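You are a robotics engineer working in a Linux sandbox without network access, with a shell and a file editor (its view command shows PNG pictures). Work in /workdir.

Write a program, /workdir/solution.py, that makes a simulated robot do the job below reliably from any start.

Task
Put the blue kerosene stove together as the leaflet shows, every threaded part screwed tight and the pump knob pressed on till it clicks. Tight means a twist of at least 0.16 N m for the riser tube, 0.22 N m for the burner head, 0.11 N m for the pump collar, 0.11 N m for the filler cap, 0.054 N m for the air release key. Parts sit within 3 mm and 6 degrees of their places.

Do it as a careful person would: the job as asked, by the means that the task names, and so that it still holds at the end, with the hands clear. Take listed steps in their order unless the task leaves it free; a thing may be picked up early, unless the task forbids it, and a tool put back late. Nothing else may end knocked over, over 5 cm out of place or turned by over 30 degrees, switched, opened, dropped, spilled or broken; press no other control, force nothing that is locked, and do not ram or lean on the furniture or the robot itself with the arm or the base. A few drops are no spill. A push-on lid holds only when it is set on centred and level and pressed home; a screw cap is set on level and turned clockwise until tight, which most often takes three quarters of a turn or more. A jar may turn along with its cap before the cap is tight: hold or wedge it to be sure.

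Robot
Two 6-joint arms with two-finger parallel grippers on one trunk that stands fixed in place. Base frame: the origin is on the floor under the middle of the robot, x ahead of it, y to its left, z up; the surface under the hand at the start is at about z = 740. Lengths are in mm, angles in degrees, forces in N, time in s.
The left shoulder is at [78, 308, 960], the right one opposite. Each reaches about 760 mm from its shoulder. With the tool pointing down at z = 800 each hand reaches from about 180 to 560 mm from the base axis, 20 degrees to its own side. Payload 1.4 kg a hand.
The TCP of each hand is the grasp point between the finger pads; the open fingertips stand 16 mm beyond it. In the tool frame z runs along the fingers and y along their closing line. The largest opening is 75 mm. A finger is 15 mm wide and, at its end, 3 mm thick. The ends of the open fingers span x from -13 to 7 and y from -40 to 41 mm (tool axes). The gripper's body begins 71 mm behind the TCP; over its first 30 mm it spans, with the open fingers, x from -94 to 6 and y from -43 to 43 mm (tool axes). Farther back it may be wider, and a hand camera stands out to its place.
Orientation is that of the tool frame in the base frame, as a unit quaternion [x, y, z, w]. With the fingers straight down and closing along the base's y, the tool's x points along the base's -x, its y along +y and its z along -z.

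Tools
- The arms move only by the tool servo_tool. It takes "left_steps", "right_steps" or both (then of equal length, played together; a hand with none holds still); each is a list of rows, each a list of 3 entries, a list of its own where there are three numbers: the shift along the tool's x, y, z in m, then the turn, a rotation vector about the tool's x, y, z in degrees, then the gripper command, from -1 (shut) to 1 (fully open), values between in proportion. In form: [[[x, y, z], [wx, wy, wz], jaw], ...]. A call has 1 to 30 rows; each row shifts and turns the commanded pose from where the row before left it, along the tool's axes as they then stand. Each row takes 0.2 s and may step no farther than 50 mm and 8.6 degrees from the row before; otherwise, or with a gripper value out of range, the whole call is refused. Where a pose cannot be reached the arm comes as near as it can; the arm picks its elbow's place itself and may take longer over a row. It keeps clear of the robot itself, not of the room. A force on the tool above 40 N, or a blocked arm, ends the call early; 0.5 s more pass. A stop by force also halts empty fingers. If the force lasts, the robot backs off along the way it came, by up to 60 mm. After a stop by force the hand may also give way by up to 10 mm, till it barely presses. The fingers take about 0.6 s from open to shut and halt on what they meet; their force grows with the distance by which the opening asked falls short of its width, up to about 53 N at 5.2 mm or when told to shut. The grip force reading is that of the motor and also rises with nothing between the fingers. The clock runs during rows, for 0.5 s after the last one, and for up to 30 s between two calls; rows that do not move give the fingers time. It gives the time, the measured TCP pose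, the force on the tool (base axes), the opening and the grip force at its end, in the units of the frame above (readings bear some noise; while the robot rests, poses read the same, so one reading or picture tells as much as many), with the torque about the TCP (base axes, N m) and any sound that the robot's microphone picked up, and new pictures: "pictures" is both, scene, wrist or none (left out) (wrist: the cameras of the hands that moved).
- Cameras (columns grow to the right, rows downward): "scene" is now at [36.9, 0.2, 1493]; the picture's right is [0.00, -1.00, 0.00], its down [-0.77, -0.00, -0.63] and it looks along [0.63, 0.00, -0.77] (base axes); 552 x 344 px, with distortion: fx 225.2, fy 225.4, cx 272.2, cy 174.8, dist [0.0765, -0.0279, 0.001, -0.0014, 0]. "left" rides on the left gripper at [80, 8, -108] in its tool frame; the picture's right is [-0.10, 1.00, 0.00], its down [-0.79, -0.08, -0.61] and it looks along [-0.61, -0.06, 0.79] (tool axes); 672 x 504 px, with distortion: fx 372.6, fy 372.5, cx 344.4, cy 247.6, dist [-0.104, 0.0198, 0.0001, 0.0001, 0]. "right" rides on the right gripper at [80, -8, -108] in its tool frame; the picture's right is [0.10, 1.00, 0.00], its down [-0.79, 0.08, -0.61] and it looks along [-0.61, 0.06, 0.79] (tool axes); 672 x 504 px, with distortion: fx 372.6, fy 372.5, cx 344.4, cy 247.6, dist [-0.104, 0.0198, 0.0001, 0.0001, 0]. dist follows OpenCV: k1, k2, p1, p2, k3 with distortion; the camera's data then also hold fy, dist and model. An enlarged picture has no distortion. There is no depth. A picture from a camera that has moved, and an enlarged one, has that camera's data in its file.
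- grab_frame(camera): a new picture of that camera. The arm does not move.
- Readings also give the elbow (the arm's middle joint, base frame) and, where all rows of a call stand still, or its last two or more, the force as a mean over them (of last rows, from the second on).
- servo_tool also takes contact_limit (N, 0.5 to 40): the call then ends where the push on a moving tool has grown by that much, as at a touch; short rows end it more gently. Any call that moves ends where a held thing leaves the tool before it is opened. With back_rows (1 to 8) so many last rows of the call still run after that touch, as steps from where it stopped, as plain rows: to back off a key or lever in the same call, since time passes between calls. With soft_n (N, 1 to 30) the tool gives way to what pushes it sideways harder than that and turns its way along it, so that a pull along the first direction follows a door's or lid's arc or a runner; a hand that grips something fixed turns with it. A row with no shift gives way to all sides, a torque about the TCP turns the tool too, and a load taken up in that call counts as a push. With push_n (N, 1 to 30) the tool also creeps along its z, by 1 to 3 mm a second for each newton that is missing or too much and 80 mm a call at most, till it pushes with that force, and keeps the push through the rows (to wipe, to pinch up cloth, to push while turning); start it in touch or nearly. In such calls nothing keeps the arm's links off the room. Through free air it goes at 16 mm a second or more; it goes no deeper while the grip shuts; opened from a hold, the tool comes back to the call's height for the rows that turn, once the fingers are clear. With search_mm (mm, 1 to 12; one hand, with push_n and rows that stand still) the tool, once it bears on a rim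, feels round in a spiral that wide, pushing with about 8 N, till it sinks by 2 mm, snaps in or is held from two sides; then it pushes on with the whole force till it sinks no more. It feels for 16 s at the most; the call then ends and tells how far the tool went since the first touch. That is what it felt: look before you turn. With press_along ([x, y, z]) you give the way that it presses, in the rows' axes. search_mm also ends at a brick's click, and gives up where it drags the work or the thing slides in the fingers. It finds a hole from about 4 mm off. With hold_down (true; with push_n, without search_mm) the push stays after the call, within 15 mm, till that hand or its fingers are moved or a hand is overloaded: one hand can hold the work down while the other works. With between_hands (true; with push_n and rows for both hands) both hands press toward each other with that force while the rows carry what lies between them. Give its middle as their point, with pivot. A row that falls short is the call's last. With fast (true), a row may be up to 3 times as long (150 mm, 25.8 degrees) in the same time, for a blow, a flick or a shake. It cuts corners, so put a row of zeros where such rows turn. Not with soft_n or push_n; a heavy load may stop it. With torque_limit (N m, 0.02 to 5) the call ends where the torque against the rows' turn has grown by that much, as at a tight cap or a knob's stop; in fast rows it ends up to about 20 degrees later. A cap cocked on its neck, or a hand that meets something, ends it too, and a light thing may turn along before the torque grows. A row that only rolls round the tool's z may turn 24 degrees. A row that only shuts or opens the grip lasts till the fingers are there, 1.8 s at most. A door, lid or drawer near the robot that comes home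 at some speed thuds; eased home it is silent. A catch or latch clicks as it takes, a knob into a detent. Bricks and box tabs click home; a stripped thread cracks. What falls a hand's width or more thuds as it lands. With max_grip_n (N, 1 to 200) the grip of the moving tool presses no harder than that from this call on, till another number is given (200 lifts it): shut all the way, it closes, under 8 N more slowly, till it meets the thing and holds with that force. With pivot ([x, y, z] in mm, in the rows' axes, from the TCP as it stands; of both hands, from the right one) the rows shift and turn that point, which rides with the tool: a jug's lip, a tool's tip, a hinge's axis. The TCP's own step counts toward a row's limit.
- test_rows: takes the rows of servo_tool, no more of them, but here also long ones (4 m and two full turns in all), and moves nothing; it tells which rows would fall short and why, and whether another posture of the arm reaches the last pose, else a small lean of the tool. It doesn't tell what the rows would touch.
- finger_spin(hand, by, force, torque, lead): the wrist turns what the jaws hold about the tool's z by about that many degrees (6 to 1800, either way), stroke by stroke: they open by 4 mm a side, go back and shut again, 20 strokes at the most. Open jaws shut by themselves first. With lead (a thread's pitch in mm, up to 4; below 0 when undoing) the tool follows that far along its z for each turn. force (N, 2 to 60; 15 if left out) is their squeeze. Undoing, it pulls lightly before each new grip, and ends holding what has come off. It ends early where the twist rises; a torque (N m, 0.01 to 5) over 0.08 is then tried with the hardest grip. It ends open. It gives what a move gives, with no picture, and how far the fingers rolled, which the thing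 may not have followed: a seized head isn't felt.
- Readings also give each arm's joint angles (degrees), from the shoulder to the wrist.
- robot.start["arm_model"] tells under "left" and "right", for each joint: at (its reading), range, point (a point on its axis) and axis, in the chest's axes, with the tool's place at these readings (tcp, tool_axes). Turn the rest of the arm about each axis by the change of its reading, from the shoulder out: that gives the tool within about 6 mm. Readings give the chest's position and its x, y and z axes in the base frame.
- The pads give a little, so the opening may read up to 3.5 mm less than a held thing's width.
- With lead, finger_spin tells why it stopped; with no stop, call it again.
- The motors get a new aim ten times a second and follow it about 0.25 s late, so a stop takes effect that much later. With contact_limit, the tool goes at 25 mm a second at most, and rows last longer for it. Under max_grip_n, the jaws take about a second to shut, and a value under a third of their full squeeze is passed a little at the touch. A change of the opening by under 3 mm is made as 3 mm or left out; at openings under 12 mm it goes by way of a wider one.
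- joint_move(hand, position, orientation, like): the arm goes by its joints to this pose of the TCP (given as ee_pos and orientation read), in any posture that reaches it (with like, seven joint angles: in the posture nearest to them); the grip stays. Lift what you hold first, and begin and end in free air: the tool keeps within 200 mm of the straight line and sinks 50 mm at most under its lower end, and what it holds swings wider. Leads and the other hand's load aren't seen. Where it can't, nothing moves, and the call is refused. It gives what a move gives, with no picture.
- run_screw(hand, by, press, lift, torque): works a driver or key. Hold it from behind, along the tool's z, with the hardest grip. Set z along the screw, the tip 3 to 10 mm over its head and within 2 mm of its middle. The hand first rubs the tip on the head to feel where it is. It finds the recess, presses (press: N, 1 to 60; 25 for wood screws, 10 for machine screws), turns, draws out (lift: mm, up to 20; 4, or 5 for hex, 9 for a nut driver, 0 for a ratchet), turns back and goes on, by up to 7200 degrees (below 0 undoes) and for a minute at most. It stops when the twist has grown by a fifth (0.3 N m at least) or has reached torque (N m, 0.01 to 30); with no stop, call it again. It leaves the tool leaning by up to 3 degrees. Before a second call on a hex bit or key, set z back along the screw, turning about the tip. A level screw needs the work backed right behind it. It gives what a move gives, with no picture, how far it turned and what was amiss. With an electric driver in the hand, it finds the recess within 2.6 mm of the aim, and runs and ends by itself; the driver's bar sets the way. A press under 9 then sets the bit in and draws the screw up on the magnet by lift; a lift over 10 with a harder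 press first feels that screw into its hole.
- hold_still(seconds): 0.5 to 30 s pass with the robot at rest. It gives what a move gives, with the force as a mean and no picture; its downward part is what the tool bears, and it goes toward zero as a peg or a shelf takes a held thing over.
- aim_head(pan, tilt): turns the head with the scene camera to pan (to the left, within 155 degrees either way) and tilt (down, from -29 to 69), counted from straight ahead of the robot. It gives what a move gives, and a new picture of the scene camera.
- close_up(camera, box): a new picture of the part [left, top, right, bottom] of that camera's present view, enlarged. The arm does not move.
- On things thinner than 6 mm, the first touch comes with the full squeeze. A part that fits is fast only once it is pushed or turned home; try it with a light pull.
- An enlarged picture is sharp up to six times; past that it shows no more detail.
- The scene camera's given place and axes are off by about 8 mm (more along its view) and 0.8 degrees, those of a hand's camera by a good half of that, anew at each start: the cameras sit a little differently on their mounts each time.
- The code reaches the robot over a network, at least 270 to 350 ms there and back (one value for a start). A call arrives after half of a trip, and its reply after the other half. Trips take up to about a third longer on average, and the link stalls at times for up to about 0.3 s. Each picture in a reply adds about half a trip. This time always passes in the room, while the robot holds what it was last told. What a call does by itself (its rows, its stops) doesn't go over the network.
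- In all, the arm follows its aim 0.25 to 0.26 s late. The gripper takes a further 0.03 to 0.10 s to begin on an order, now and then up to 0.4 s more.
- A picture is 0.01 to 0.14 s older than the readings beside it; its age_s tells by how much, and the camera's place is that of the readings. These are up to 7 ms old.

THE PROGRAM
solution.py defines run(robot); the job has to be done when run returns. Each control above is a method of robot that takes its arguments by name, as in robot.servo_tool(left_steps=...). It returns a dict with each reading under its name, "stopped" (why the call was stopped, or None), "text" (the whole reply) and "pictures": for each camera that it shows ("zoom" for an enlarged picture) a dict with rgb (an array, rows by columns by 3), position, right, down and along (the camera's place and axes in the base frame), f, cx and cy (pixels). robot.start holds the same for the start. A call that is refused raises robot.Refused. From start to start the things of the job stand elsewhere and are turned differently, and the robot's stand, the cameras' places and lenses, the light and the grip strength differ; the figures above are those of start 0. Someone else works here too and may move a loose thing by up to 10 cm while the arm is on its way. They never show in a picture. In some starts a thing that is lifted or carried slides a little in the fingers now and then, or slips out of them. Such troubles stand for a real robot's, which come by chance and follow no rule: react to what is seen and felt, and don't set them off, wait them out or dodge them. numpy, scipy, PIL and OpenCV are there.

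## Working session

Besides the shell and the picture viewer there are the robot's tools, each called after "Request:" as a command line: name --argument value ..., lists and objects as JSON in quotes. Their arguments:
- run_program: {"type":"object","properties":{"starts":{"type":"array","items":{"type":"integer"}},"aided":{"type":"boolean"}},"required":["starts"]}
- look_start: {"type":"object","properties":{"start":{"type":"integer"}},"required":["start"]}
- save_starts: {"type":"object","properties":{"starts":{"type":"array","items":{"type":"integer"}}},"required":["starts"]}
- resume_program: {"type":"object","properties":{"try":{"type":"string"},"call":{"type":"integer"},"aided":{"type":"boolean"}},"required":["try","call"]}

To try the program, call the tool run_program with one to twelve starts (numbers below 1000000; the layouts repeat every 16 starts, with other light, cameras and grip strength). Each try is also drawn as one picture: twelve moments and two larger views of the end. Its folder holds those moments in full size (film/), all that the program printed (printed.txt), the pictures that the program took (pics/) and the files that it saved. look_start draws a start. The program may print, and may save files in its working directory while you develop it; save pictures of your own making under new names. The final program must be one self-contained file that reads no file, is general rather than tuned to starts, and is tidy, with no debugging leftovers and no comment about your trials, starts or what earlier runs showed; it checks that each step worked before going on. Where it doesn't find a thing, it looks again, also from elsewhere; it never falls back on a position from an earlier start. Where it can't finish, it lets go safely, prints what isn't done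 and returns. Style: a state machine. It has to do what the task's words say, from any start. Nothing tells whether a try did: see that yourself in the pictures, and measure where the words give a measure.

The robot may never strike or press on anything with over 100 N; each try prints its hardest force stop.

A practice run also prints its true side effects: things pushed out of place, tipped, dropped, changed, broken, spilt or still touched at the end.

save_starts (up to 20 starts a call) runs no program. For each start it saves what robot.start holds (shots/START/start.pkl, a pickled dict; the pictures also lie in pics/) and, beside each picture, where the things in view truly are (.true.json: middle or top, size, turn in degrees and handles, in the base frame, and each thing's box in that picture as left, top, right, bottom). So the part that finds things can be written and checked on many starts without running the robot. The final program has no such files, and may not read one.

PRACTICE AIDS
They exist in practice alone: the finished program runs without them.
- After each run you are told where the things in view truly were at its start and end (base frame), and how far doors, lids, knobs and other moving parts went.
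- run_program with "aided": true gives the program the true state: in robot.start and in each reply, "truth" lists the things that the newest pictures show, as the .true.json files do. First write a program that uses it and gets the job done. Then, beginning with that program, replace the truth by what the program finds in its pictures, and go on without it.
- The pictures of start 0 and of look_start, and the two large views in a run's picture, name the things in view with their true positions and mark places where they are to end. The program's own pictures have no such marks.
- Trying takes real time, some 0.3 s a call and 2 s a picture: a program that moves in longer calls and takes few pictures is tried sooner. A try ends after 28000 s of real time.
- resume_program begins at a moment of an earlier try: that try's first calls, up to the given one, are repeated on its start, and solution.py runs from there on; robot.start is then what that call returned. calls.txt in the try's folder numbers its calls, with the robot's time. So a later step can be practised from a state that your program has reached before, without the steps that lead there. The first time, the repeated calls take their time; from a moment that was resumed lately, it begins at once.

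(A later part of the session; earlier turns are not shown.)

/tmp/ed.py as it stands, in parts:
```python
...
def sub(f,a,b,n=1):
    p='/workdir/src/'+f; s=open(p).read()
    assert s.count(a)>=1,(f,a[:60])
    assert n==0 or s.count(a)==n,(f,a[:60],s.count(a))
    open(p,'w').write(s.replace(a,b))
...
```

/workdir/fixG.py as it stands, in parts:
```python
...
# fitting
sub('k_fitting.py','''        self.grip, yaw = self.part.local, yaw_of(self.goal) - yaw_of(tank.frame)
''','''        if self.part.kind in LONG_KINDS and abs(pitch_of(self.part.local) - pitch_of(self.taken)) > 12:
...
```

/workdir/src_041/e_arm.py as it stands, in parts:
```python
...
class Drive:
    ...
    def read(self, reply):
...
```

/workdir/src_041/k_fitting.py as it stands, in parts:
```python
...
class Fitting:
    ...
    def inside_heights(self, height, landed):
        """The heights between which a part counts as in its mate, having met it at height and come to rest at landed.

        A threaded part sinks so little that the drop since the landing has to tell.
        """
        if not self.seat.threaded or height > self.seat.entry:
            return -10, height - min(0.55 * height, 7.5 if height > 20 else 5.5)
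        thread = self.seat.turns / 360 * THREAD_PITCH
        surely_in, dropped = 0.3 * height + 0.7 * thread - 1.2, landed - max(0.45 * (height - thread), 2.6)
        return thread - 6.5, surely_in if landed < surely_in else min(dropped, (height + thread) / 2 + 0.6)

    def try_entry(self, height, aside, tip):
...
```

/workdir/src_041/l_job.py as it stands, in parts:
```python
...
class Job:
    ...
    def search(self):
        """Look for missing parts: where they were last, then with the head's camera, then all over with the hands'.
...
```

```bash
cd /workdir && cat > ent.py <<'E'
import re,glob,numpy as np
E={'riser tube':(9,4),'burner head':(9,4.04),'filler cap':(12,3),'air release key':(7.2,3),'pump collar':(11,3)}
Z={'riser tube':29.6,'burner head':78,'filler cap':106,'air release key':122.8,'pump collar':111}
rows=[]
for f in sorted(glob.glob('runs/0[234]*_start*/dev.txt')):
    name=None; landed=None
    L=open(f).read().split('\n')
    for i,l in enumerate(L):
        m=re.search(r'===== (.*?)( \d+MB)?$',l)
        if m: name=m[1]
        if name not in E: continue
        m=re.search(r' (landed|upright|wobbled) \[\S+ \S+ (\S+)\] \S+ \S+ \(T \[(\S+) (\S+)\] (\S+) \S+ \S+ (\S+)\)',l)
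        if not m: continue
        if m[1]=='landed': landed=float(m[2]); continue
        if i+1<len(L) and 'wobbled' in L[i+1]: continue
        if landed is None or landed>20: continue
        h,t=E[name]; fin=float(m[2]); tz=float(m[5])-Z[name]
        s=0.3*h+0.7*t-1.2; d=landed-max(0.45*(h-t),2.6)
        cur=fin<(s if landed<s else min(d,(h+t)/2+.6))
        if fin<s+0.5 and not cur: rows.append((f[5:17],name,landed,fin,round(s,1),'true z',round(tz,1),'entry',h,m[3],m[4]))
for r in rows: print(*r)
E
python3 ent.py
```

```text
023_start407 burner head 4.9 3.3 4.3 true z 5.0 entry 9 -.71 .20
023_start407 burner head 5.1 4.1 4.3 true z 5.0 entry 9 -.81 -.38
023_start412 filler cap 6.3 2.8 4.5 true z -106.0 entry 12 102.1 143.2
023_start412 filler cap 5.2 2.8 4.5 true z -106.0 entry 12 102.1 143.2
023_start412 filler cap 6.4 2.7 4.5 true z -106.0 entry 12 102.1 143.2
023_start412 filler cap 6.1 2.9 4.5 true z -106.0 entry 12 102.1 143.2
027_start520 air release key 3.7 3.3 3.1 true z 7.2 entry 7.2 166.3 -33.0
029_start541 air release key 4.0 3.2 3.1 true z 7.2 entry 7.2 166.6 -35.2
029_start541 air release key 4.6 3.5 3.1 true z 7.2 entry 7.2 164.5 -36.1
029_start541 air release key 4.0 3.4 3.1 true z 7.2 entry 7.2 167.6 -35.2
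034_start561 air release key 3.9 2.7 3.1 true z 7.2 entry 7.2 166.5 -36.7
```

```bash
cd /workdir && python3 - <<'E'
from ed import *
sub('k_fitting.py',"""        return thread - 6.5, surely_in if landed < surely_in else min(dropped, (height + thread) / 2 + 0.6)
""","""        return thread - 6.5, surely_in if landed < surely_in else np.clip(dropped, height - 7, (height + thread) / 2 + 0.6)
""",1)
E
python3 build.py final && python3 unused.py; rm -rf src_041 && cp -r src src_041 && cp solution.py final_041.py && md5sum solution.py; (OMP_NUM_THREADS=1 timeout 400 python3 mock.py 13 > m4.txt 2>&1 & OMP_NUM_THREADS=1 timeout 400 python3 mock.py 11 > m11.txt 2>&1; wait); tail -n 4 m4.txt m11.txt
```

```text
3035 lines
local unused edges eye
long 0 129 41
2fb2d37d508ed372d2b09bdbc5c8df0d  solution.py
==> m4.txt <==
The stove is put together.
13 sim 1174 pics 117 cpu 89 MB 879

==> m11.txt <==
The stove is put together.
11 sim 1189 pics 113 cpu 86 MB 877
```

Request:
run_program --starts '[588,589,590,591,592,593,594,595,596,597,598,599]' --aided false

```text
start 588: the program ran to its end; ended at 1522 s after 750 calls; force stops 0; side effects: none; picture: runs/041_start588/film.png
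truly, at the start (base frame, mm): stove tank middle [609.0, 54.0, 801.0], turned -93.0 degrees; priming cup middle [447.0, -178.0, 746.0], turned -95.0 degrees; inner burner cap middle [534.0, -149.0, 749.0], turned -57.0 degrees; outer burner cap middle [563.0, -246.0, 754.0], turned -53.0 degrees; stove leg middle [400.0, 423.0, 827.0], turned -160.0 degrees; stove leg middle [417.0, 376.0, 827.0], turned -160.0 degrees; stove leg middle [435.0, 329.0, 827.0], turned -160.0 degrees; pot ring middle [650.0, 347.0, 750.0], turned -72.0 degrees; pump plunger middle [438.0, 277.0, 800.0], turned -70.0 degrees; riser tube middle [604.0, -174.0, 769.0], turned -66.0 degrees; burner head middle [368.0, -241.0, 763.0], turned -70.0 degrees; pump collar middle [478.0, -298.0, 747.0], turned -75.0 degrees; pump knob middle [661.0, -190.0, 751.0], turned -116.0 degrees; filler cap middle [495.0, 520.0, 752.0], turned -58.0 degrees; air release key middle [571.0, -325.0, 751.0], turned -76.0 degrees; stove leg rack middle [424.0, 351.0, 759.0], turned -70.0 degrees
truly, at the end (base frame, mm): stove tank middle [323.0, -18.0, 801.0], turned -90.0 degrees; priming cup middle [323.0, 50.0, 822.0], turned -62.0 degrees; outer burner cap middle [323.0, 50.0, 866.0], turned 97.0 degrees; stove leg middle [322.0, 115.0, 827.0], turned 90.0 degrees; stove leg middle [378.0, 18.0, 827.0], turned -30.0 degrees; stove leg middle [267.0, 18.0, 827.0], turned -150.0 degrees; pot ring middle [321.0, 50.0, 902.0], turned 174.0 degrees; burner head middle [323.0, 50.0, 841.0], turned -27.0 degrees; pump collar middle [353.0, -115.0, 859.0], turned -45.0 degrees; pump knob middle [353.0, -114.0, 902.0], turned -113.0 degrees; filler cap middle [293.0, -115.0, 858.0], turned -173.0 degrees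; air release key middle [293.0, -115.0, 875.0], turned 31.0 degrees; stove leg rack middle [423.0, 351.0, 759.0], turned -70.0 degrees
The stove is put together.

start 589: the program ran to its end; ended at 1477 s after 702 calls; force stops 0; side effects: none; picture: runs/041_start589/film.png
truly, at the start (base frame, mm): stove tank middle [576.0, 35.0, 801.0], turned -95.0 degrees; priming cup middle [391.0, -206.0, 746.0], turned -54.0 degrees; inner burner cap middle [541.0, -165.0, 749.0], turned -73.0 degrees; outer burner cap middle [568.0, -236.0, 754.0], turned -99.0 degrees; stove leg middle [394.0, 404.0, 827.0], turned 168.0 degrees; stove leg middle [384.0, 355.0, 827.0], turned 168.0 degrees; stove leg middle [374.0, 306.0, 827.0], turned 168.0 degrees; pot ring middle [554.0, 332.0, 750.0], turned -95.0 degrees; pump plunger middle [349.0, 260.0, 800.0], turned -102.0 degrees; riser tube middle [398.0, -139.0, 769.0], turned -89.0 degrees; burner head middle [487.0, -322.0, 763.0], turned -81.0 degrees; pump collar middle [459.0, -244.0, 747.0], turned -85.0 degrees; pump knob middle [733.0, -267.0, 751.0], turned -125.0 degrees; filler cap middle [479.0, 540.0, 752.0], turned -91.0 degrees; air release key middle [590.0, -389.0, 751.0], turned -103.0 degrees; stove leg rack middle [377.0, 331.0, 759.0], turned -102.0 degrees
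truly, at the end (base frame, mm): stove tank middle [321.0, -20.0, 801.0], turned -87.0 degrees; priming cup middle [317.0, 49.0, 822.0], turned 23.0 degrees; outer burner cap middle [317.0, 49.0, 866.0], turned 49.0 degrees; stove leg middle [314.0, 112.0, 827.0], turned 93.0 degrees; stove leg middle [375.0, 20.0, 827.0], turned -27.0 degrees; stove leg middle [263.0, 14.0, 827.0], turned -147.0 degrees; pot ring middle [317.0, 50.0, 902.0], turned -177.0 degrees; burner head middle [317.0, 49.0, 841.0], turned -47.0 degrees; pump collar middle [355.0, -114.0, 859.0], turned -71.0 degrees; pump knob middle [355.0, -114.0, 902.0], turned -114.0 degrees; filler cap middle [295.0, -118.0, 858.0], turned 149.0 degrees; air release key middle [295.0, -118.0, 875.0], turned 34.0 degrees; stove leg rack middle [376.0, 331.0, 759.0], turned -102.0 degrees
Setback: the fingers have missed the outer burner cap
The stove is put together.

start 590: the program ran to its end; ended at 1435 s after 683 calls; force stops 0; side effects: none; picture: runs/041_start590/film.png
truly, at the start (base frame, mm): stove tank middle [609.0, 47.0, 801.0], turned -91.0 degrees; priming cup middle [589.0, -238.0, 746.0], turned -96.0 degrees; inner burner cap middle [480.0, -44.0, 749.0], turned -109.0 degrees; outer burner cap middle [467.0, -149.0, 754.0], turned -81.0 degrees; stove leg middle [372.0, 363.0, 827.0], turned -176.0 degrees; stove leg middle [375.0, 313.0, 827.0], turned -176.0 degrees; stove leg middle [379.0, 263.0, 827.0], turned -176.0 degrees; pot ring middle [559.0, 374.0, 750.0], turned -75.0 degrees; pump plunger middle [367.0, 212.0, 800.0], turned -86.0 degrees; riser tube middle [409.0, -163.0, 769.0], turned -62.0 degrees; burner head middle [371.0, -296.0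, 763.0], turned -112.0 degrees; pump collar middle [468.0, -333.0, 747.0], turned -58.0 degrees; pump knob middle [555.0, -346.0, 751.0], turned -90.0 degrees; filler cap middle [414.0, 431.0, 752.0], turned -96.0 degrees; air release key middle [392.0, -401.0, 751.0], turned -87.0 degrees; stove leg rack middle [374.0, 288.0, 759.0], turned -86.0 degrees
truly, at the end (base frame, mm): stove tank middle [327.0, -21.0, 801.0], turned -87.0 degrees; priming cup middle [322.0, 47.0, 822.0], turned 51.0 degrees; outer burner cap middle [323.0, 48.0, 866.0], turned -65.0 degrees; stove leg middle [319.0, 111.0, 827.0], turned 93.0 degrees; stove leg middle [379.0, 19.0, 827.0], turned -27.0 degrees; stove leg middle [269.0, 11.0, 827.0], turned -147.0 degrees; pot ring middle [322.0, 48.0, 902.0], turned -177.0 degrees; pump plunger middle [361.0, -116.0, 850.0], turned -131.0 degrees; riser tube middle [323.0, 47.0, 799.0], turned -42.0 degrees; burner head middle [323.0, 47.0, 841.0], turned -80.0 degrees; pump collar middle [361.0, -116.0, 859.0], turned -28.0 degrees; pump knob middle [361.0, -116.0, 902.0], turned 17.0 degrees; filler cap middle [301.0, -119.0, 858.0], turned -157.0 degrees; air release key middle [301.0, -119.0, 875.0], turned 33.0 degrees; stove leg rack middle [374.0, 288.0, 759.0], turned -87.0 degrees
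The stove is put together.

start 591: the program ran to its end; ended at 854 s after 415 calls; force stops 0; side effects: none; picture: runs/041_start591/film.png
truly, at the start (base frame, mm): stove tank middle [607.0, -55.0, 801.0], turned -85.0 degrees; priming cup middle [442.0, -309.0, 746.0], turned -74.0 degrees; inner burner cap middle [504.0, -273.0, 749.0], turned -91.0 degrees; outer burner cap middle [619.0, -292.0, 754.0], turned -125.0 degrees; stove leg middle [472.0, 333.0, 827.0], turned -179.0 degrees; stove leg middle [473.0, 283.0, 827.0], turned -180.0 degrees; stove leg middle [473.0, 233.0, 827.0], turned -180.0 degrees; pot ring middle [618.0, 222.0, 750.0], turned -106.0 degrees; pump plunger middle [458.0, 183.0, 800.0], turned -89.0 degrees; riser tube middle [398.0, -132.0, 769.0], turned -94.0 degrees; burner head middle [434.0, -423.0, 763.0], turned -108.0 degrees; pump collar middle [534.0, -338.0, 747.0], turned -99.0 degrees; pump knob middle [794.0, -307.0, 751.0], turned -115.0 degrees; filler cap middle [373.0, 301.0, 752.0], turned -92.0 degrees; air release key middle [538.0, -413.0, 751.0], turned -111.0 degrees; stove leg rack middle [470.0, 258.0, 759.0], turned -89.0 degrees
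truly, at the end (base frame, mm): stove tank middle [333.0, -21.0, 801.0], turned -86.0 degrees; priming cup middle [329.0, 48.0, 822.0], turned -26.0 degrees; outer burner cap middle [328.0, 48.0, 870.0], turned -65.0 degrees; stove leg middle [472.0, 333.0, 827.0], turned -179.0 degrees; stove leg middle [473.0, 283.0, 827.0], turned -180.0 degrees; stove leg middle [473.0, 233.0, 827.0], turned -180.0 degrees; pot ring middle [618.0, 222.0, 750.0], turned -106.0 degrees; pump plunger middle [458.0, 183.0, 800.0], turned -89.0 degrees; riser tube middle [329.0, 48.0, 799.0], turned -102.0 degrees; burner head middle [329.0, 48.0, 841.0], turned -64.0 degrees; pump collar middle [534.0, -338.0, 747.0], turned -99.0 degrees; pump knob middle [463.0, -533.0, 751.0], turned -161.0 degrees; filler cap middle [463.0, -63.0, 752.0], turned -133.0 degrees; air release key middle [538.0, -413.0, 751.0], turned -111.0 degrees; stove leg rack middle [470.0, 258.0, 759.0], turned -89.0 degrees
Setback: the outer burner cap does not sit well
Setback: the outer burner cap does not sit well
Setback: the outer burner cap does not sit well
Setback: the outer burner cap does not sit well
Setback: the outer burner cap does not sit well
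Setback: the outer burner cap does not sit well
Setback: the outer burner cap does not sit well
Not done: outer burner cap, leg, leg, leg, pot ring, filler cap, air release key, pump plunger, pump collar, pump knob

start 592: the program ran to its end; ended at 1533 s after 706 calls; force stops 1, the hardest at 40 N; side effects: none; picture: runs/041_start592/film.png
truly, at the start (base frame, mm): stove tank middle [518.0, 37.0, 801.0], turned -97.0 degrees; priming cup middle [452.0, -246.0, 746.0], turned -87.0 degrees; inner burner cap middle [618.0, -169.0, 749.0], turned -102.0 degrees; outer burner cap middle [583.0, -254.0, 754.0], turned -79.0 degrees; stove leg middle [402.0, 407.0, 827.0], turned -170.0 degrees; stove leg middle [411.0, 358.0, 827.0], turned -170.0 degrees; stove leg middle [419.0, 309.0, 827.0], turned -170.0 degrees; pot ring middle [617.0, 382.0, 750.0], turned -77.0 degrees; pump plunger middle [413.0, 257.0, 800.0], turned -80.0 degrees; riser tube middle [443.0, -183.0, 769.0], turned -75.0 degrees; burner head middle [435.0, -328.0, 763.0], turned -77.0 degrees; pump collar middle [522.0, -309.0, 747.0], turned -69.0 degrees; pump knob middle [679.0, -345.0, 751.0], turned -121.0 degrees; filler cap middle [401.0, 504.0, 752.0], turned -72.0 degrees; air release key middle [548.0, -362.0, 751.0], turned -83.0 degrees; stove leg rack middle [412.0, 333.0, 759.0], turned -80.0 degrees
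truly, at the end (base frame, mm): stove tank middle [311.0, -23.0, 801.0], turned -89.0 degrees; priming cup middle [309.0, 46.0, 822.0], turned -57.0 degrees; outer burner cap middle [309.0, 45.0, 866.0], turned -50.0 degrees; stove leg middle [308.0, 109.0, 827.0], turned 91.0 degrees; stove leg middle [366.0, 15.0, 827.0], turned -29.0 degrees; stove leg middle [254.0, 12.0, 827.0], turned -149.0 degrees; pot ring middle [310.0, 46.0, 902.0], turned -179.0 degrees; burner head middle [309.0, 46.0, 841.0], turned -45.0 degrees; pump collar middle [342.0, -119.0, 859.0], turned 4.0 degrees; pump knob middle [342.0, -119.0, 902.0], turned -74.0 degrees; filler cap middle [282.0, -120.0, 858.0], turned 169.0 degrees; air release key middle [282.0, -120.0, 875.0], turned -149.0 degrees; stove leg rack middle [412.0, 333.0, 759.0], turned -81.0 degrees
Setback: the priming cup does not slide down
The stove is put together.

start 593: the program ran to its end; ended at 1656 s after 797 calls; force stops 0; side effects: none; picture: runs/041_start593/film.png
truly, at the start (base frame, mm): stove tank middle [636.0, 47.0, 801.0], turned -81.0 degrees; priming cup middle [365.0, -123.0, 746.0], turned -126.0 degrees; inner burner cap middle [431.0, -87.0, 749.0], turned -101.0 degrees; outer burner cap middle [624.0, -228.0, 754.0], turned -97.0 degrees; stove leg middle [427.0, 372.0, 827.0], turned 180.0 degrees; stove leg middle [427.0, 322.0, 827.0], turned 180.0 degrees; stove leg middle [427.0, 272.0, 827.0], turned 180.0 degrees; pot ring middle [637.0, 366.0, 750.0], turned -90.0 degrees; pump plunger middle [412.0, 222.0, 800.0], turned -90.0 degrees; riser tube middle [434.0, -144.0, 769.0], turned -106.0 degrees; burner head middle [380.0, -266.0, 763.0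], turned -121.0 degrees; pump collar middle [489.0, -199.0, 747.0], turned -122.0 degrees; filler cap middle [480.0, 526.0, 752.0], turned -79.0 degrees; stove leg rack middle [424.0, 297.0, 759.0], turned -90.0 degrees
truly, at the end (base frame, mm): stove tank middle [346.0, -3.0, 801.0], turned -89.0 degrees; priming cup middle [344.0, 65.0, 822.0], turned -84.0 degrees; outer burner cap middle [344.0, 65.0, 866.0], turned -29.0 degrees; stove leg middle [342.0, 130.0, 827.0], turned 91.0 degrees; stove leg middle [400.0, 35.0, 827.0], turned -29.0 degrees; stove leg middle [290.0, 32.0, 827.0], turned -149.0 degrees; pot ring middle [343.0, 63.0, 902.0], turned -81.0 degrees; burner head middle [344.0, 66.0, 841.0], turned -90.0 degrees; pump collar middle [377.0, -99.0, 859.0], turned -107.0 degrees; pump knob middle [377.0, -99.0, 902.0], turned -148.0 degrees; filler cap middle [317.0, -100.0, 858.0], turned -168.0 degrees; air release key middle [317.0, -100.0, 875.0], turned -150.0 degrees; stove leg rack middle [424.0, 297.0, 759.0], turned -90.0 degrees
The stove is put together.

start 594: the program ran to its end; ended at 1487 s after 739 calls; force stops 0; side effects: none; picture: runs/041_start594/film.png
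truly, at the start (base frame, mm): stove tank middle [589.0, 58.0, 801.0], turned -84.0 degrees; priming cup middle [463.0, -166.0, 746.0], turned -70.0 degrees; inner burner cap middle [527.0, -156.0, 749.0], turned -99.0 degrees; outer burner cap middle [659.0, -222.0, 754.0], turned -100.0 degrees; stove leg middle [483.0, 425.0, 827.0], turned 167.0 degrees; stove leg middle [471.0, 376.0, 827.0], turned 167.0 degrees; stove leg middle [460.0, 327.0, 827.0], turned 167.0 degrees; pot ring middle [645.0, 404.0, 750.0], turned -94.0 degrees; pump plunger middle [434.0, 282.0, 800.0], turned -103.0 degrees; riser tube middle [394.0, -123.0, 769.0], turned -96.0 degrees; burner head middle [421.0, -330.0, 763.0], turned -114.0 degrees; pump collar middle [651.0, -353.0, 747.0], turned -116.0 degrees; pump knob middle [555.0, -326.0, 751.0], turned -105.0 degrees; filler cap middle [396.0, 496.0, 752.0], turned -82.0 degrees; air release key middle [523.0, -423.0, 751.0], turned -60.0 degrees; stove leg rack middle [463.0, 352.0, 759.0], turned -103.0 degrees
truly, at the end (base frame, mm): stove tank middle [316.0, -19.0, 801.0], turned -91.0 degrees; priming cup middle [317.0, 49.0, 822.0], turned -44.0 degrees; outer burner cap middle [317.0, 50.0, 866.0], turned -53.0 degrees; stove leg middle [318.0, 114.0, 827.0], turned 90.0 degrees; stove leg middle [373.0, 17.0, 827.0], turned -31.0 degrees; stove leg middle [261.0, 18.0, 827.0], turned -151.0 degrees; pot ring middle [318.0, 50.0, 902.0], turned 179.0 degrees; burner head middle [317.0, 49.0, 841.0], turned -83.0 degrees; pump collar middle [344.0, -116.0, 859.0], turned -102.0 degrees; pump knob middle [345.0, -116.0, 902.0], turned -75.0 degrees; filler cap middle [284.0, -116.0, 858.0], turned 157.0 degrees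; air release key middle [284.0, -116.0, 875.0], turned 29.0 degrees; stove leg rack middle [462.0, 353.0, 759.0], turned -104.0 degrees
Setback: the fingers have missed the pot ring
The stove is put together.

start 595: the program ran to its end; ended at 1797 s after 861 calls; force stops 0; side effects: none; picture: runs/041_start595/film.png
truly, at the start (base frame, mm): stove tank middle [540.0, 37.0, 801.0], turned -92.0 degrees; priming cup middle [486.0, -247.0, 746.0], turned -85.0 degrees; inner burner cap middle [492.0, -185.0, 749.0], turned -72.0 degrees; outer burner cap middle [612.0, -199.0, 754.0], turned -90.0 degrees; stove leg middle [515.0, 400.0, 827.0], turned 154.0 degrees; stove leg middle [493.0, 356.0, 827.0], turned 154.0 degrees; stove leg middle [471.0, 311.0, 827.0], turned 154.0 degrees; pot ring middle [665.0, 354.0, 750.0], turned -76.0 degrees; pump plunger middle [436.0, 272.0, 800.0], turned -116.0 degrees; riser tube middle [421.0, -170.0, 769.0], turned -75.0 degrees; burner head middle [407.0, -235.0, 763.0], turned -109.0 degrees; pump collar middle [483.0, -321.0, 747.0], turned -63.0 degrees; pump knob middle [587.0, -301.0, 751.0], turned -83.0 degrees; filler cap middle [424.0, 492.0, 752.0], turned -105.0 degrees; air release key middle [403.0, -371.0, 751.0], turned -54.0 degrees; stove leg rack middle [480.0, 334.0, 759.0], turned -116.0 degrees
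truly, at the end (base frame, mm): stove tank middle [340.0, -27.0, 801.0], turned -88.0 degrees; priming cup middle [339.0, 42.0, 822.0], turned -84.0 degrees; outer burner cap middle [338.0, 42.0, 866.0], turned -59.0 degrees; stove leg middle [336.0, 106.0, 827.0], turned 92.0 degrees; stove leg middle [394.0, 12.0, 827.0], turned -28.0 degrees; stove leg middle [284.0, 8.0, 827.0], turned -149.0 degrees; pot ring middle [338.0, 43.0, 902.0], turned -178.0 degrees; burner head middle [338.0, 41.0, 841.0], turned -72.0 degrees; pump collar middle [372.0, -123.0, 859.0], turned -33.0 degrees; pump knob middle [372.0, -122.0, 902.0], turned -157.0 degrees; filler cap middle [312.0, -124.0, 858.0], turned 136.0 degrees; air release key middle [312.0, -124.0, 875.0], turned 31.0 degrees; stove leg rack middle [480.0, 334.0, 759.0], turned -116.0 degrees
Setback: the leg does not go in
Setback: the leg does not slide down
The stove is put together.

start 596: the program ran to its end; ended at 1428 s after 673 calls; force stops 0; side effects: none; picture: runs/041_start596/film.png
truly, at the start (base frame, mm): stove tank middle [512.0, -10.0, 801.0], turned -96.0 degrees; priming cup middle [405.0, -281.0, 746.0], turned -79.0 degrees; inner burner cap middle [549.0, -233.0, 749.0], turned -108.0 degrees; outer burner cap middle [671.0, -269.0, 754.0], turned -99.0 degrees; stove leg middle [457.0, 370.0, 827.0], turned 167.0 degrees; stove leg middle [445.0, 321.0, 827.0], turned 167.0 degrees; stove leg middle [434.0, 272.0, 827.0], turned 167.0 degrees; pot ring middle [657.0, 271.0, 750.0], turned -74.0 degrees; pump plunger middle [408.0, 227.0, 800.0], turned -103.0 degrees; riser tube middle [497.0, -232.0, 769.0], turned -103.0 degrees; burner head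 middle [469.0, -373.0, 763.0], turned -87.0 degrees; pump collar middle [629.0, -343.0, 747.0], turned -74.0 degrees; pump knob middle [564.0, -355.0, 751.0], turned -83.0 degrees; filler cap middle [411.0, 466.0, 752.0], turned -54.0 degrees; air release key middle [513.0, -311.0, 751.0], turned -54.0 degrees; stove leg rack middle [437.0, 297.0, 759.0], turned -103.0 degrees
truly, at the end (base frame, mm): stove tank middle [330.0, -28.0, 801.0], turned -90.0 degrees; priming cup middle [330.0, 40.0, 822.0], turned -32.0 degrees; outer burner cap middle [330.0, 40.0, 866.0], turned -55.0 degrees; stove leg middle [331.0, 105.0, 827.0], turned 90.0 degrees; stove leg middle [385.0, 8.0, 827.0], turned -30.0 degrees; stove leg middle [274.0, 8.0, 827.0], turned -150.0 degrees; pot ring middle [331.0, 40.0, 902.0], turned 180.0 degrees; burner head middle [330.0, 40.0, 841.0], turned -42.0 degrees; pump collar middle [359.0, -125.0, 859.0], turned -45.0 degrees; pump knob middle [359.0, -125.0, 902.0], turned -51.0 degrees; filler cap middle [299.0, -125.0, 858.0], turned -158.0 degrees; air release key middle [299.0, -125.0, 875.0], turned 30.0 degrees; stove leg rack middle [436.0, 298.0, 759.0], turned -103.0 degrees
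The stove is put together.

start 597: the program ran to its end; ended at 2042 s after 965 calls; force stops 0; side effects: none; picture: runs/041_start597/film.png
truly, at the start (base frame, mm): stove tank middle [539.0, -1.0, 801.0], turned -99.0 degrees; priming cup middle [384.0, -223.0, 746.0], turned -105.0 degrees; inner burner cap middle [566.0, -206.0, 749.0], turned -73.0 degrees; outer burner cap middle [460.0, -213.0, 754.0], turned -88.0 degrees; stove leg middle [496.0, 373.0, 827.0], turned -180.0 degrees; stove leg middle [496.0, 323.0, 827.0], turned -180.0 degrees; stove leg middle [496.0, 273.0, 827.0], turned -180.0 degrees; pot ring middle [666.0, 331.0, 750.0], turned -96.0 degrees; pump plunger middle [481.0, 223.0, 800.0], turned -90.0 degrees; riser tube middle [388.0, -134.0, 769.0], turned -84.0 degrees; burner head middle [464.0, -365.0, 763.0], turned -93.0 degrees; pump collar middle [594.0, -320.0, 747.0], turned -110.0 degrees; pump knob middle [589.0, -263.0, 751.0], turned -129.0 degrees; filler cap middle [590.0, 489.0, 752.0], turned -56.0 degrees; air release key middle [518.0, -492.0, 751.0], turned -111.0 degrees; stove leg rack middle [493.0, 298.0, 759.0], turned -90.0 degrees
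truly, at the end (base frame, mm): stove tank middle [354.0, -42.0, 801.0], turned -79.0 degrees; priming cup middle [341.0, 25.0, 822.0], turned -79.0 degrees; outer burner cap middle [340.0, 25.0, 866.0], turned -47.0 degrees; stove leg middle [401.0, 4.0, 827.0], turned -19.0 degrees; stove leg middle [329.0, 88.0, 827.0], turned 101.0 degrees; stove leg middle [293.0, -17.0, 827.0], turned -139.0 degrees; pot ring middle [341.0, 24.0, 902.0], turned -169.0 degrees; pump plunger middle [401.0, -131.0, 850.0], turned -125.0 degrees; riser tube middle [341.0, 25.0, 799.0], turned 10.0 degrees; burner head middle [341.0, 25.0, 841.0], turned -49.0 degrees; pump collar middle [401.0, -131.0, 859.0], turned -57.0 degrees; pump knob middle [401.0, -131.0, 902.0], turned -103.0 degrees; filler cap middle [342.0, -143.0, 858.0], turned -91.0 degrees; air release key middle [342.0, -143.0, 875.0], turned -154.0 degrees; stove leg rack middle [492.0, 298.0, 759.0], turned -90.0 degrees
Setback: the leg does not go in
Setback: the leg is not on the stove
Setback: the fingers have missed the air release key
The stove is put together.

start 598: the program ran to its end; ended at 1861 s after 902 calls; force stops 0; side effects: none; picture: runs/041_start598/film.png
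truly, at the start (base frame, mm): stove tank middle [568.0, 89.0, 801.0], turned -97.0 degrees; priming cup middle [328.0, -86.0, 746.0], turned -88.0 degrees; inner burner cap middle [416.0, -77.0, 749.0], turned -69.0 degrees; outer burner cap middle [587.0, -154.0, 754.0], turned -102.0 degrees; stove leg middle [335.0, 360.0, 827.0], turned -163.0 degrees; stove leg middle [349.0, 312.0, 827.0], turned -163.0 degrees; stove leg middle [364.0, 265.0, 827.0], turned -163.0 degrees; pot ring middle [656.0, 441.0, 750.0], turned -106.0 degrees; pump plunger middle [364.0, 212.0, 800.0], turned -73.0 degrees; riser tube middle [418.0, -128.0, 769.0], turned -113.0 degrees; burner head middle [370.0, -289.0, 763.0], turned -104.0 degrees; pump collar middle [430.0, -180.0, 747.0], turned -92.0 degrees; pump knob middle [677.0, -227.0, 751.0], turned -110.0 degrees; filler cap middle [425.0, 466.0, 752.0], turned -103.0 degrees; air release key middle [376.0, -355.0, 751.0], turned -110.0 degrees; stove leg rack middle [354.0, 288.0, 759.0], turned -73.0 degrees
truly, at the end (base frame, mm): stove tank middle [345.0, -24.0, 801.0], turned -88.0 degrees; priming cup middle [343.0, 45.0, 822.0], turned -91.0 degrees; outer burner cap middle [343.0, 46.0, 866.0], turned -58.0 degrees; stove leg middle [341.0, 109.0, 827.0], turned 92.0 degrees; stove leg middle [399.0, 15.0, 827.0], turned -28.0 degrees; stove leg middle [288.0, 10.0, 827.0], turned -149.0 degrees; pot ring middle [344.0, 44.0, 902.0], turned -178.0 degrees; burner head middle [343.0, 45.0, 841.0], turned -55.0 degrees; pump collar middle [378.0, -119.0, 859.0], turned -82.0 degrees; pump knob middle [378.0, -119.0, 902.0], turned -88.0 degrees; filler cap middle [318.0, -121.0, 858.0], turned 138.0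 degrees; air release key middle [318.0, -121.0, 875.0], turned -149.0 degrees; stove leg rack middle [353.0, 289.0, 759.0], turned -73.0 degrees; small oil cup middle [436.0, -773.0, 756.0], turned -90.0 degrees
Setback: the pump collar is not where it was
Setback: the riser tube has slipped in the fingers
Setback: the inner burner cap has slipped in the fingers
Setback: the fingers have missed the inner burner cap
Setback: the inner burner cap does not slide down
Setback: the pump collar has slipped in the fingers
The stove is put together.

start 599: the program ran to its end; ended at 1413 s after 642 calls; force stops 0; side effects: none; picture: runs/041_start599/film.png
truly, at the start (base frame, mm): stove tank middle [653.0, 39.0, 801.0], turned -89.0 degrees; priming cup middle [504.0, -244.0, 746.0], turned -95.0 degrees; inner burner cap middle [569.0, -225.0, 749.0], turned -124.0 degrees; outer burner cap middle [622.0, -281.0, 754.0], turned -103.0 degrees; stove leg middle [431.0, 347.0, 827.0], turned 169.0 degrees; stove leg middle [422.0, 298.0, 827.0], turned 169.0 degrees; stove leg middle [412.0, 249.0, 827.0], turned 169.0 degrees; pot ring middle [598.0, 310.0, 750.0], turned -84.0 degrees; pump plunger middle [388.0, 203.0, 800.0], turned -101.0 degrees; riser tube middle [468.0, -138.0, 769.0], turned -57.0 degrees; burner head middle [381.0, -203.0, 763.0], turned -55.0 degrees; pump collar middle [553.0, -322.0, 747.0], turned -79.0 degrees; pump knob middle [657.0, -357.0, 751.0], turned -89.0 degrees; filler cap middle [357.0, 450.0, 752.0], turned -71.0 degrees; air release key middle [470.0, -425.0, 751.0], turned -104.0 degrees; stove leg rack middle [415.0, 274.0, 759.0], turned -101.0 degrees
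truly, at the end (base frame, mm): stove tank middle [339.0, -17.0, 801.0], turned -89.0 degrees; priming cup middle [338.0, 52.0, 822.0], turned -50.0 degrees; outer burner cap middle [337.0, 51.0, 866.0], turned -72.0 degrees; stove leg middle [337.0, 116.0, 827.0], turned 91.0 degrees; stove leg middle [393.0, 21.0, 827.0], turned -29.0 degrees; stove leg middle [283.0, 18.0, 827.0], turned -149.0 degrees; pot ring middle [338.0, 52.0, 902.0], turned -90.0 degrees; burner head middle [338.0, 52.0, 841.0], turned -20.0 degrees; pump collar middle [370.0, -113.0, 859.0], turned 11.0 degrees; pump knob middle [370.0, -113.0, 902.0], turned -58.0 degrees; filler cap middle [310.0, -114.0, 858.0], turned 165.0 degrees; air release key middle [310.0, -114.0, 875.0], turned 32.0 degrees; stove leg rack middle [414.0, 272.0, 759.0], turned -101.0 degrees
The stove is put together.
```

```bash
cd /workdir; awk '$2>480' runs/041_start591/calls.txt | awk '{printf "%s:%s%s ", $1,$2,($4=="servo_tool"?"":"["substr($4,1,1)"]")} END{print ""}' | fold -w 220 | head -14; ls runs/041_start591/pics | grep png | tail -75 | tr '\n' ' '
```

```text
214:480.1 215:482.0 216:483.8 217:485.6 218:488.1 219:490.8 220:493.2 221:499.3 222:503.0 223:508.8 224:512.5 225:518.5 226:522.2 227:528.1 228:531.8 229:537.6 230:541.3 231:547.0 232:550.7 233:556.6 234:559.0 235:563.2 
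236:564.6 237:565.9 238:567.2 239:568.4 240:570.0 241:572.1 242:573.5 243:573.9[g] 244:574.4[c] 245:580.1 246:580.4[g] 247:582.6 248:584.5 249:585.9 250:588.4 251:592.8 252:593.2[g] 253:593.7[c] 254:596.4 255:598.5 256:6
00.5 257:602.5 258:604.2 259:605.4 260:607.2 261:609.5 262:611.5 263:612.7 264:614.4 265:616.4 266:618.1 267:618.4[g] 268:618.9[c] 269:622.3 270:622.6[g] 271:623.0[c] 272:627.3 273:627.6[g] 274:628.1[c] 275:632.1 276:632
.4[g] 277:634.2 278:636.0 279:637.4 280:639.4 281:641.6 282:645.2 283:645.5[g] 284:646.0[c] 285:648.5 286:650.6 287:652.6 288:654.3 289:655.5 290:657.4 291:659.2 292:661.0 293:662.9 294:665.2 295:667.0 296:670.9 297:672.
1 298:675.8 299:677.4 300:679.3 301:680.7 302:681.0[g] 303:681.5[c] 304:684.9 305:685.2[g] 306:685.6[c] 307:689.9 308:690.1[g] 309:690.6[c] 310:693.9 311:694.2[g] 312:696.2 313:698.2 314:700.2 315:702.2 316:704.6 317:704
.9[g] 318:705.4[c] 319:708.0 320:710.1 321:711.7 322:713.0 323:714.2 324:715.4 325:716.7 326:718.6 327:720.4 328:722.3 329:724.2 330:726.6 331:728.6 332:731.1 333:733.1 334:734.7 335:735.9 336:737.8 337:739.6 338:741.9 3
39:743.7 340:747.2 341:748.4 342:750.1 343:752.1 344:753.5 345:753.8[g] 346:754.3[c] 347:757.6 348:758.0[g] 349:758.5[c] 350:762.8 351:763.1[g] 352:763.7[c] 353:765.4 354:766.4 355:767.0[g] 356:767.5[c] 357:771.8 358:772
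.1[g] 359:772.7[c] 360:777.1 361:777.4[g] 362:777.9[c] 363:779.6 364:780.6 365:780.9[g] 366:781.4[c] 367:785.9 368:786.2[g] 369:786.7[c] 370:790.9 371:791.2[g] 372:791.8[c] 373:793.4 374:794.4 375:794.7[g] 376:795.2[c] 3
77:799.6 378:800.0[g] 379:800.4[c] 380:804.7 381:805.1[g] 382:805.5[c] 383:807.2 384:808.3 385:808.6[g] 386:809.0[c] 387:813.3 388:813.7[g] 389:814.2[c] 390:818.4 391:818.7[g] 392:819.2[c] 393:820.9 394:821.9 395:822.3[g
] 396:822.7[c] 397:827.2 398:827.5[g] 399:828.0[c] 400:832.4 401:832.8[g] 402:833.2[c] 403:834.9 404:836.0 405:836.3[g] 406:836.8[c] 407:841.1 408:841.4[g] 409:841.9[c] 410:846.2 411:846.5[g] 412:847.0[c] 413:848.7 414:8
49.7 415:854.3 
208_right.png 209_zoom.png 212_right.png 218_right.png 219_zoom.png 235_right.png 236_zoom.png 239_right.png 246_right.png 247_zoom.png 287_right.png 288_zoom.png 290_right.png 296_right.png 298_zoom.png 312_right.png 313_zoom.png 315_right.png 316_zoom.png 319_right.png 320_zoom.png 322_right.png 329_right.png 330_zoom.png 349_right.png 350_zoom.png 352_right.png 353_zoom.png 355_right.png 356_zoom.png 358_right.png 365_right.png 366_zoom.png 394_right.png 395_zoom.png 397_right.png 398_zoom.png 400_right.png 401_zoom.png 404_right.png 405_zoom.png 408_right.png 409_zoom.png 411_right.png 412_zoom.png 415_right.png 416_zoom.png 418_right.png 419_zoom.png 421_right.png 422_zoom.png 425_right.png 426_zoom.png 428_right.png 429_zoom.png 431_right.png 432_zoom.png 435_right.png 436_zoom.png 439_right.png 440_zoom.png 442_right.png 443_zoom.png 446_right.png 447_zoom.png 449_right.png 450_zoom.png 452_right.png 453_zoom.png 456_right.png 457_zoom.png 459_right.png 460_zoom.png 462_right.png 463_zoom.png 
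```

View /workdir/runs/041_start591/film.png

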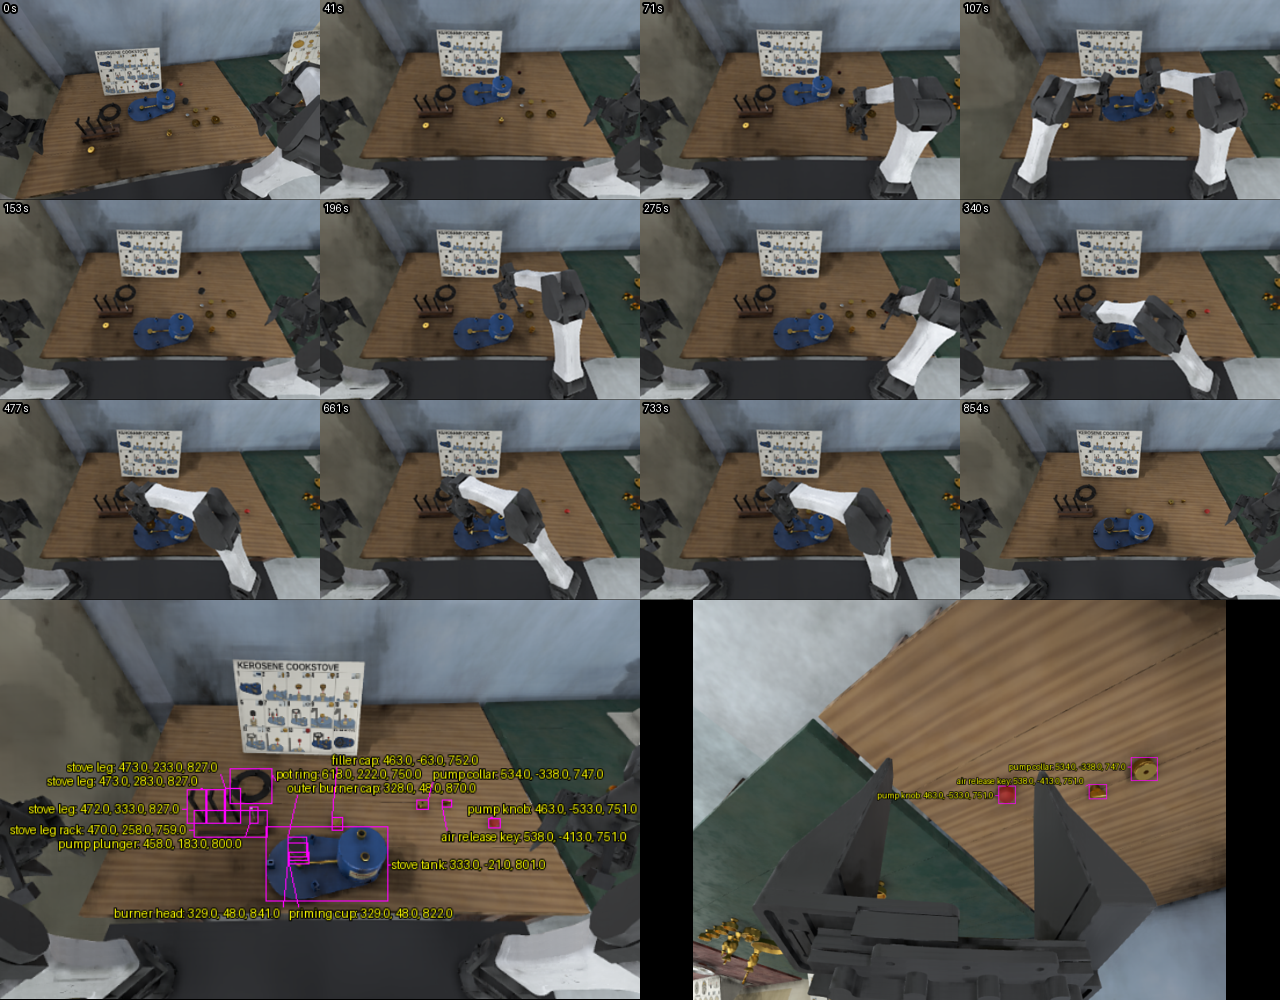

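```bash
cd /workdir && md5sum solution.py final_041.py && wc -l solution.py && ls runs | tail -15 && cat runs/041_start591/printed.txt
```

```text
2fb2d37d508ed372d2b09bdbc5c8df0d  solution.py
2fb2d37d508ed372d2b09bdbc5c8df0d  final_041.py
3035 solution.py
mock_start1033
mock_start1034
mock_start1035
mock_start1036
mock_start11
mock_start12
mock_start13
mock_start15
mock_start2
mock_start3
mock_start4
mock_start5
mock_start542
mock_start6
mock_start9
Setback: the outer burner cap does not sit well
Setback: the outer burner cap does not sit well
Setback: the outer burner cap does not sit well
Setback: the outer burner cap does not sit well
Setback: the outer burner cap does not sit well
Setback: the outer burner cap does not sit well
Setback: the outer burner cap does not sit well
Not done: outer burner cap, leg, leg, leg, pot ring, filler cap, air release key, pump plunger, pump collar, pump knob
```

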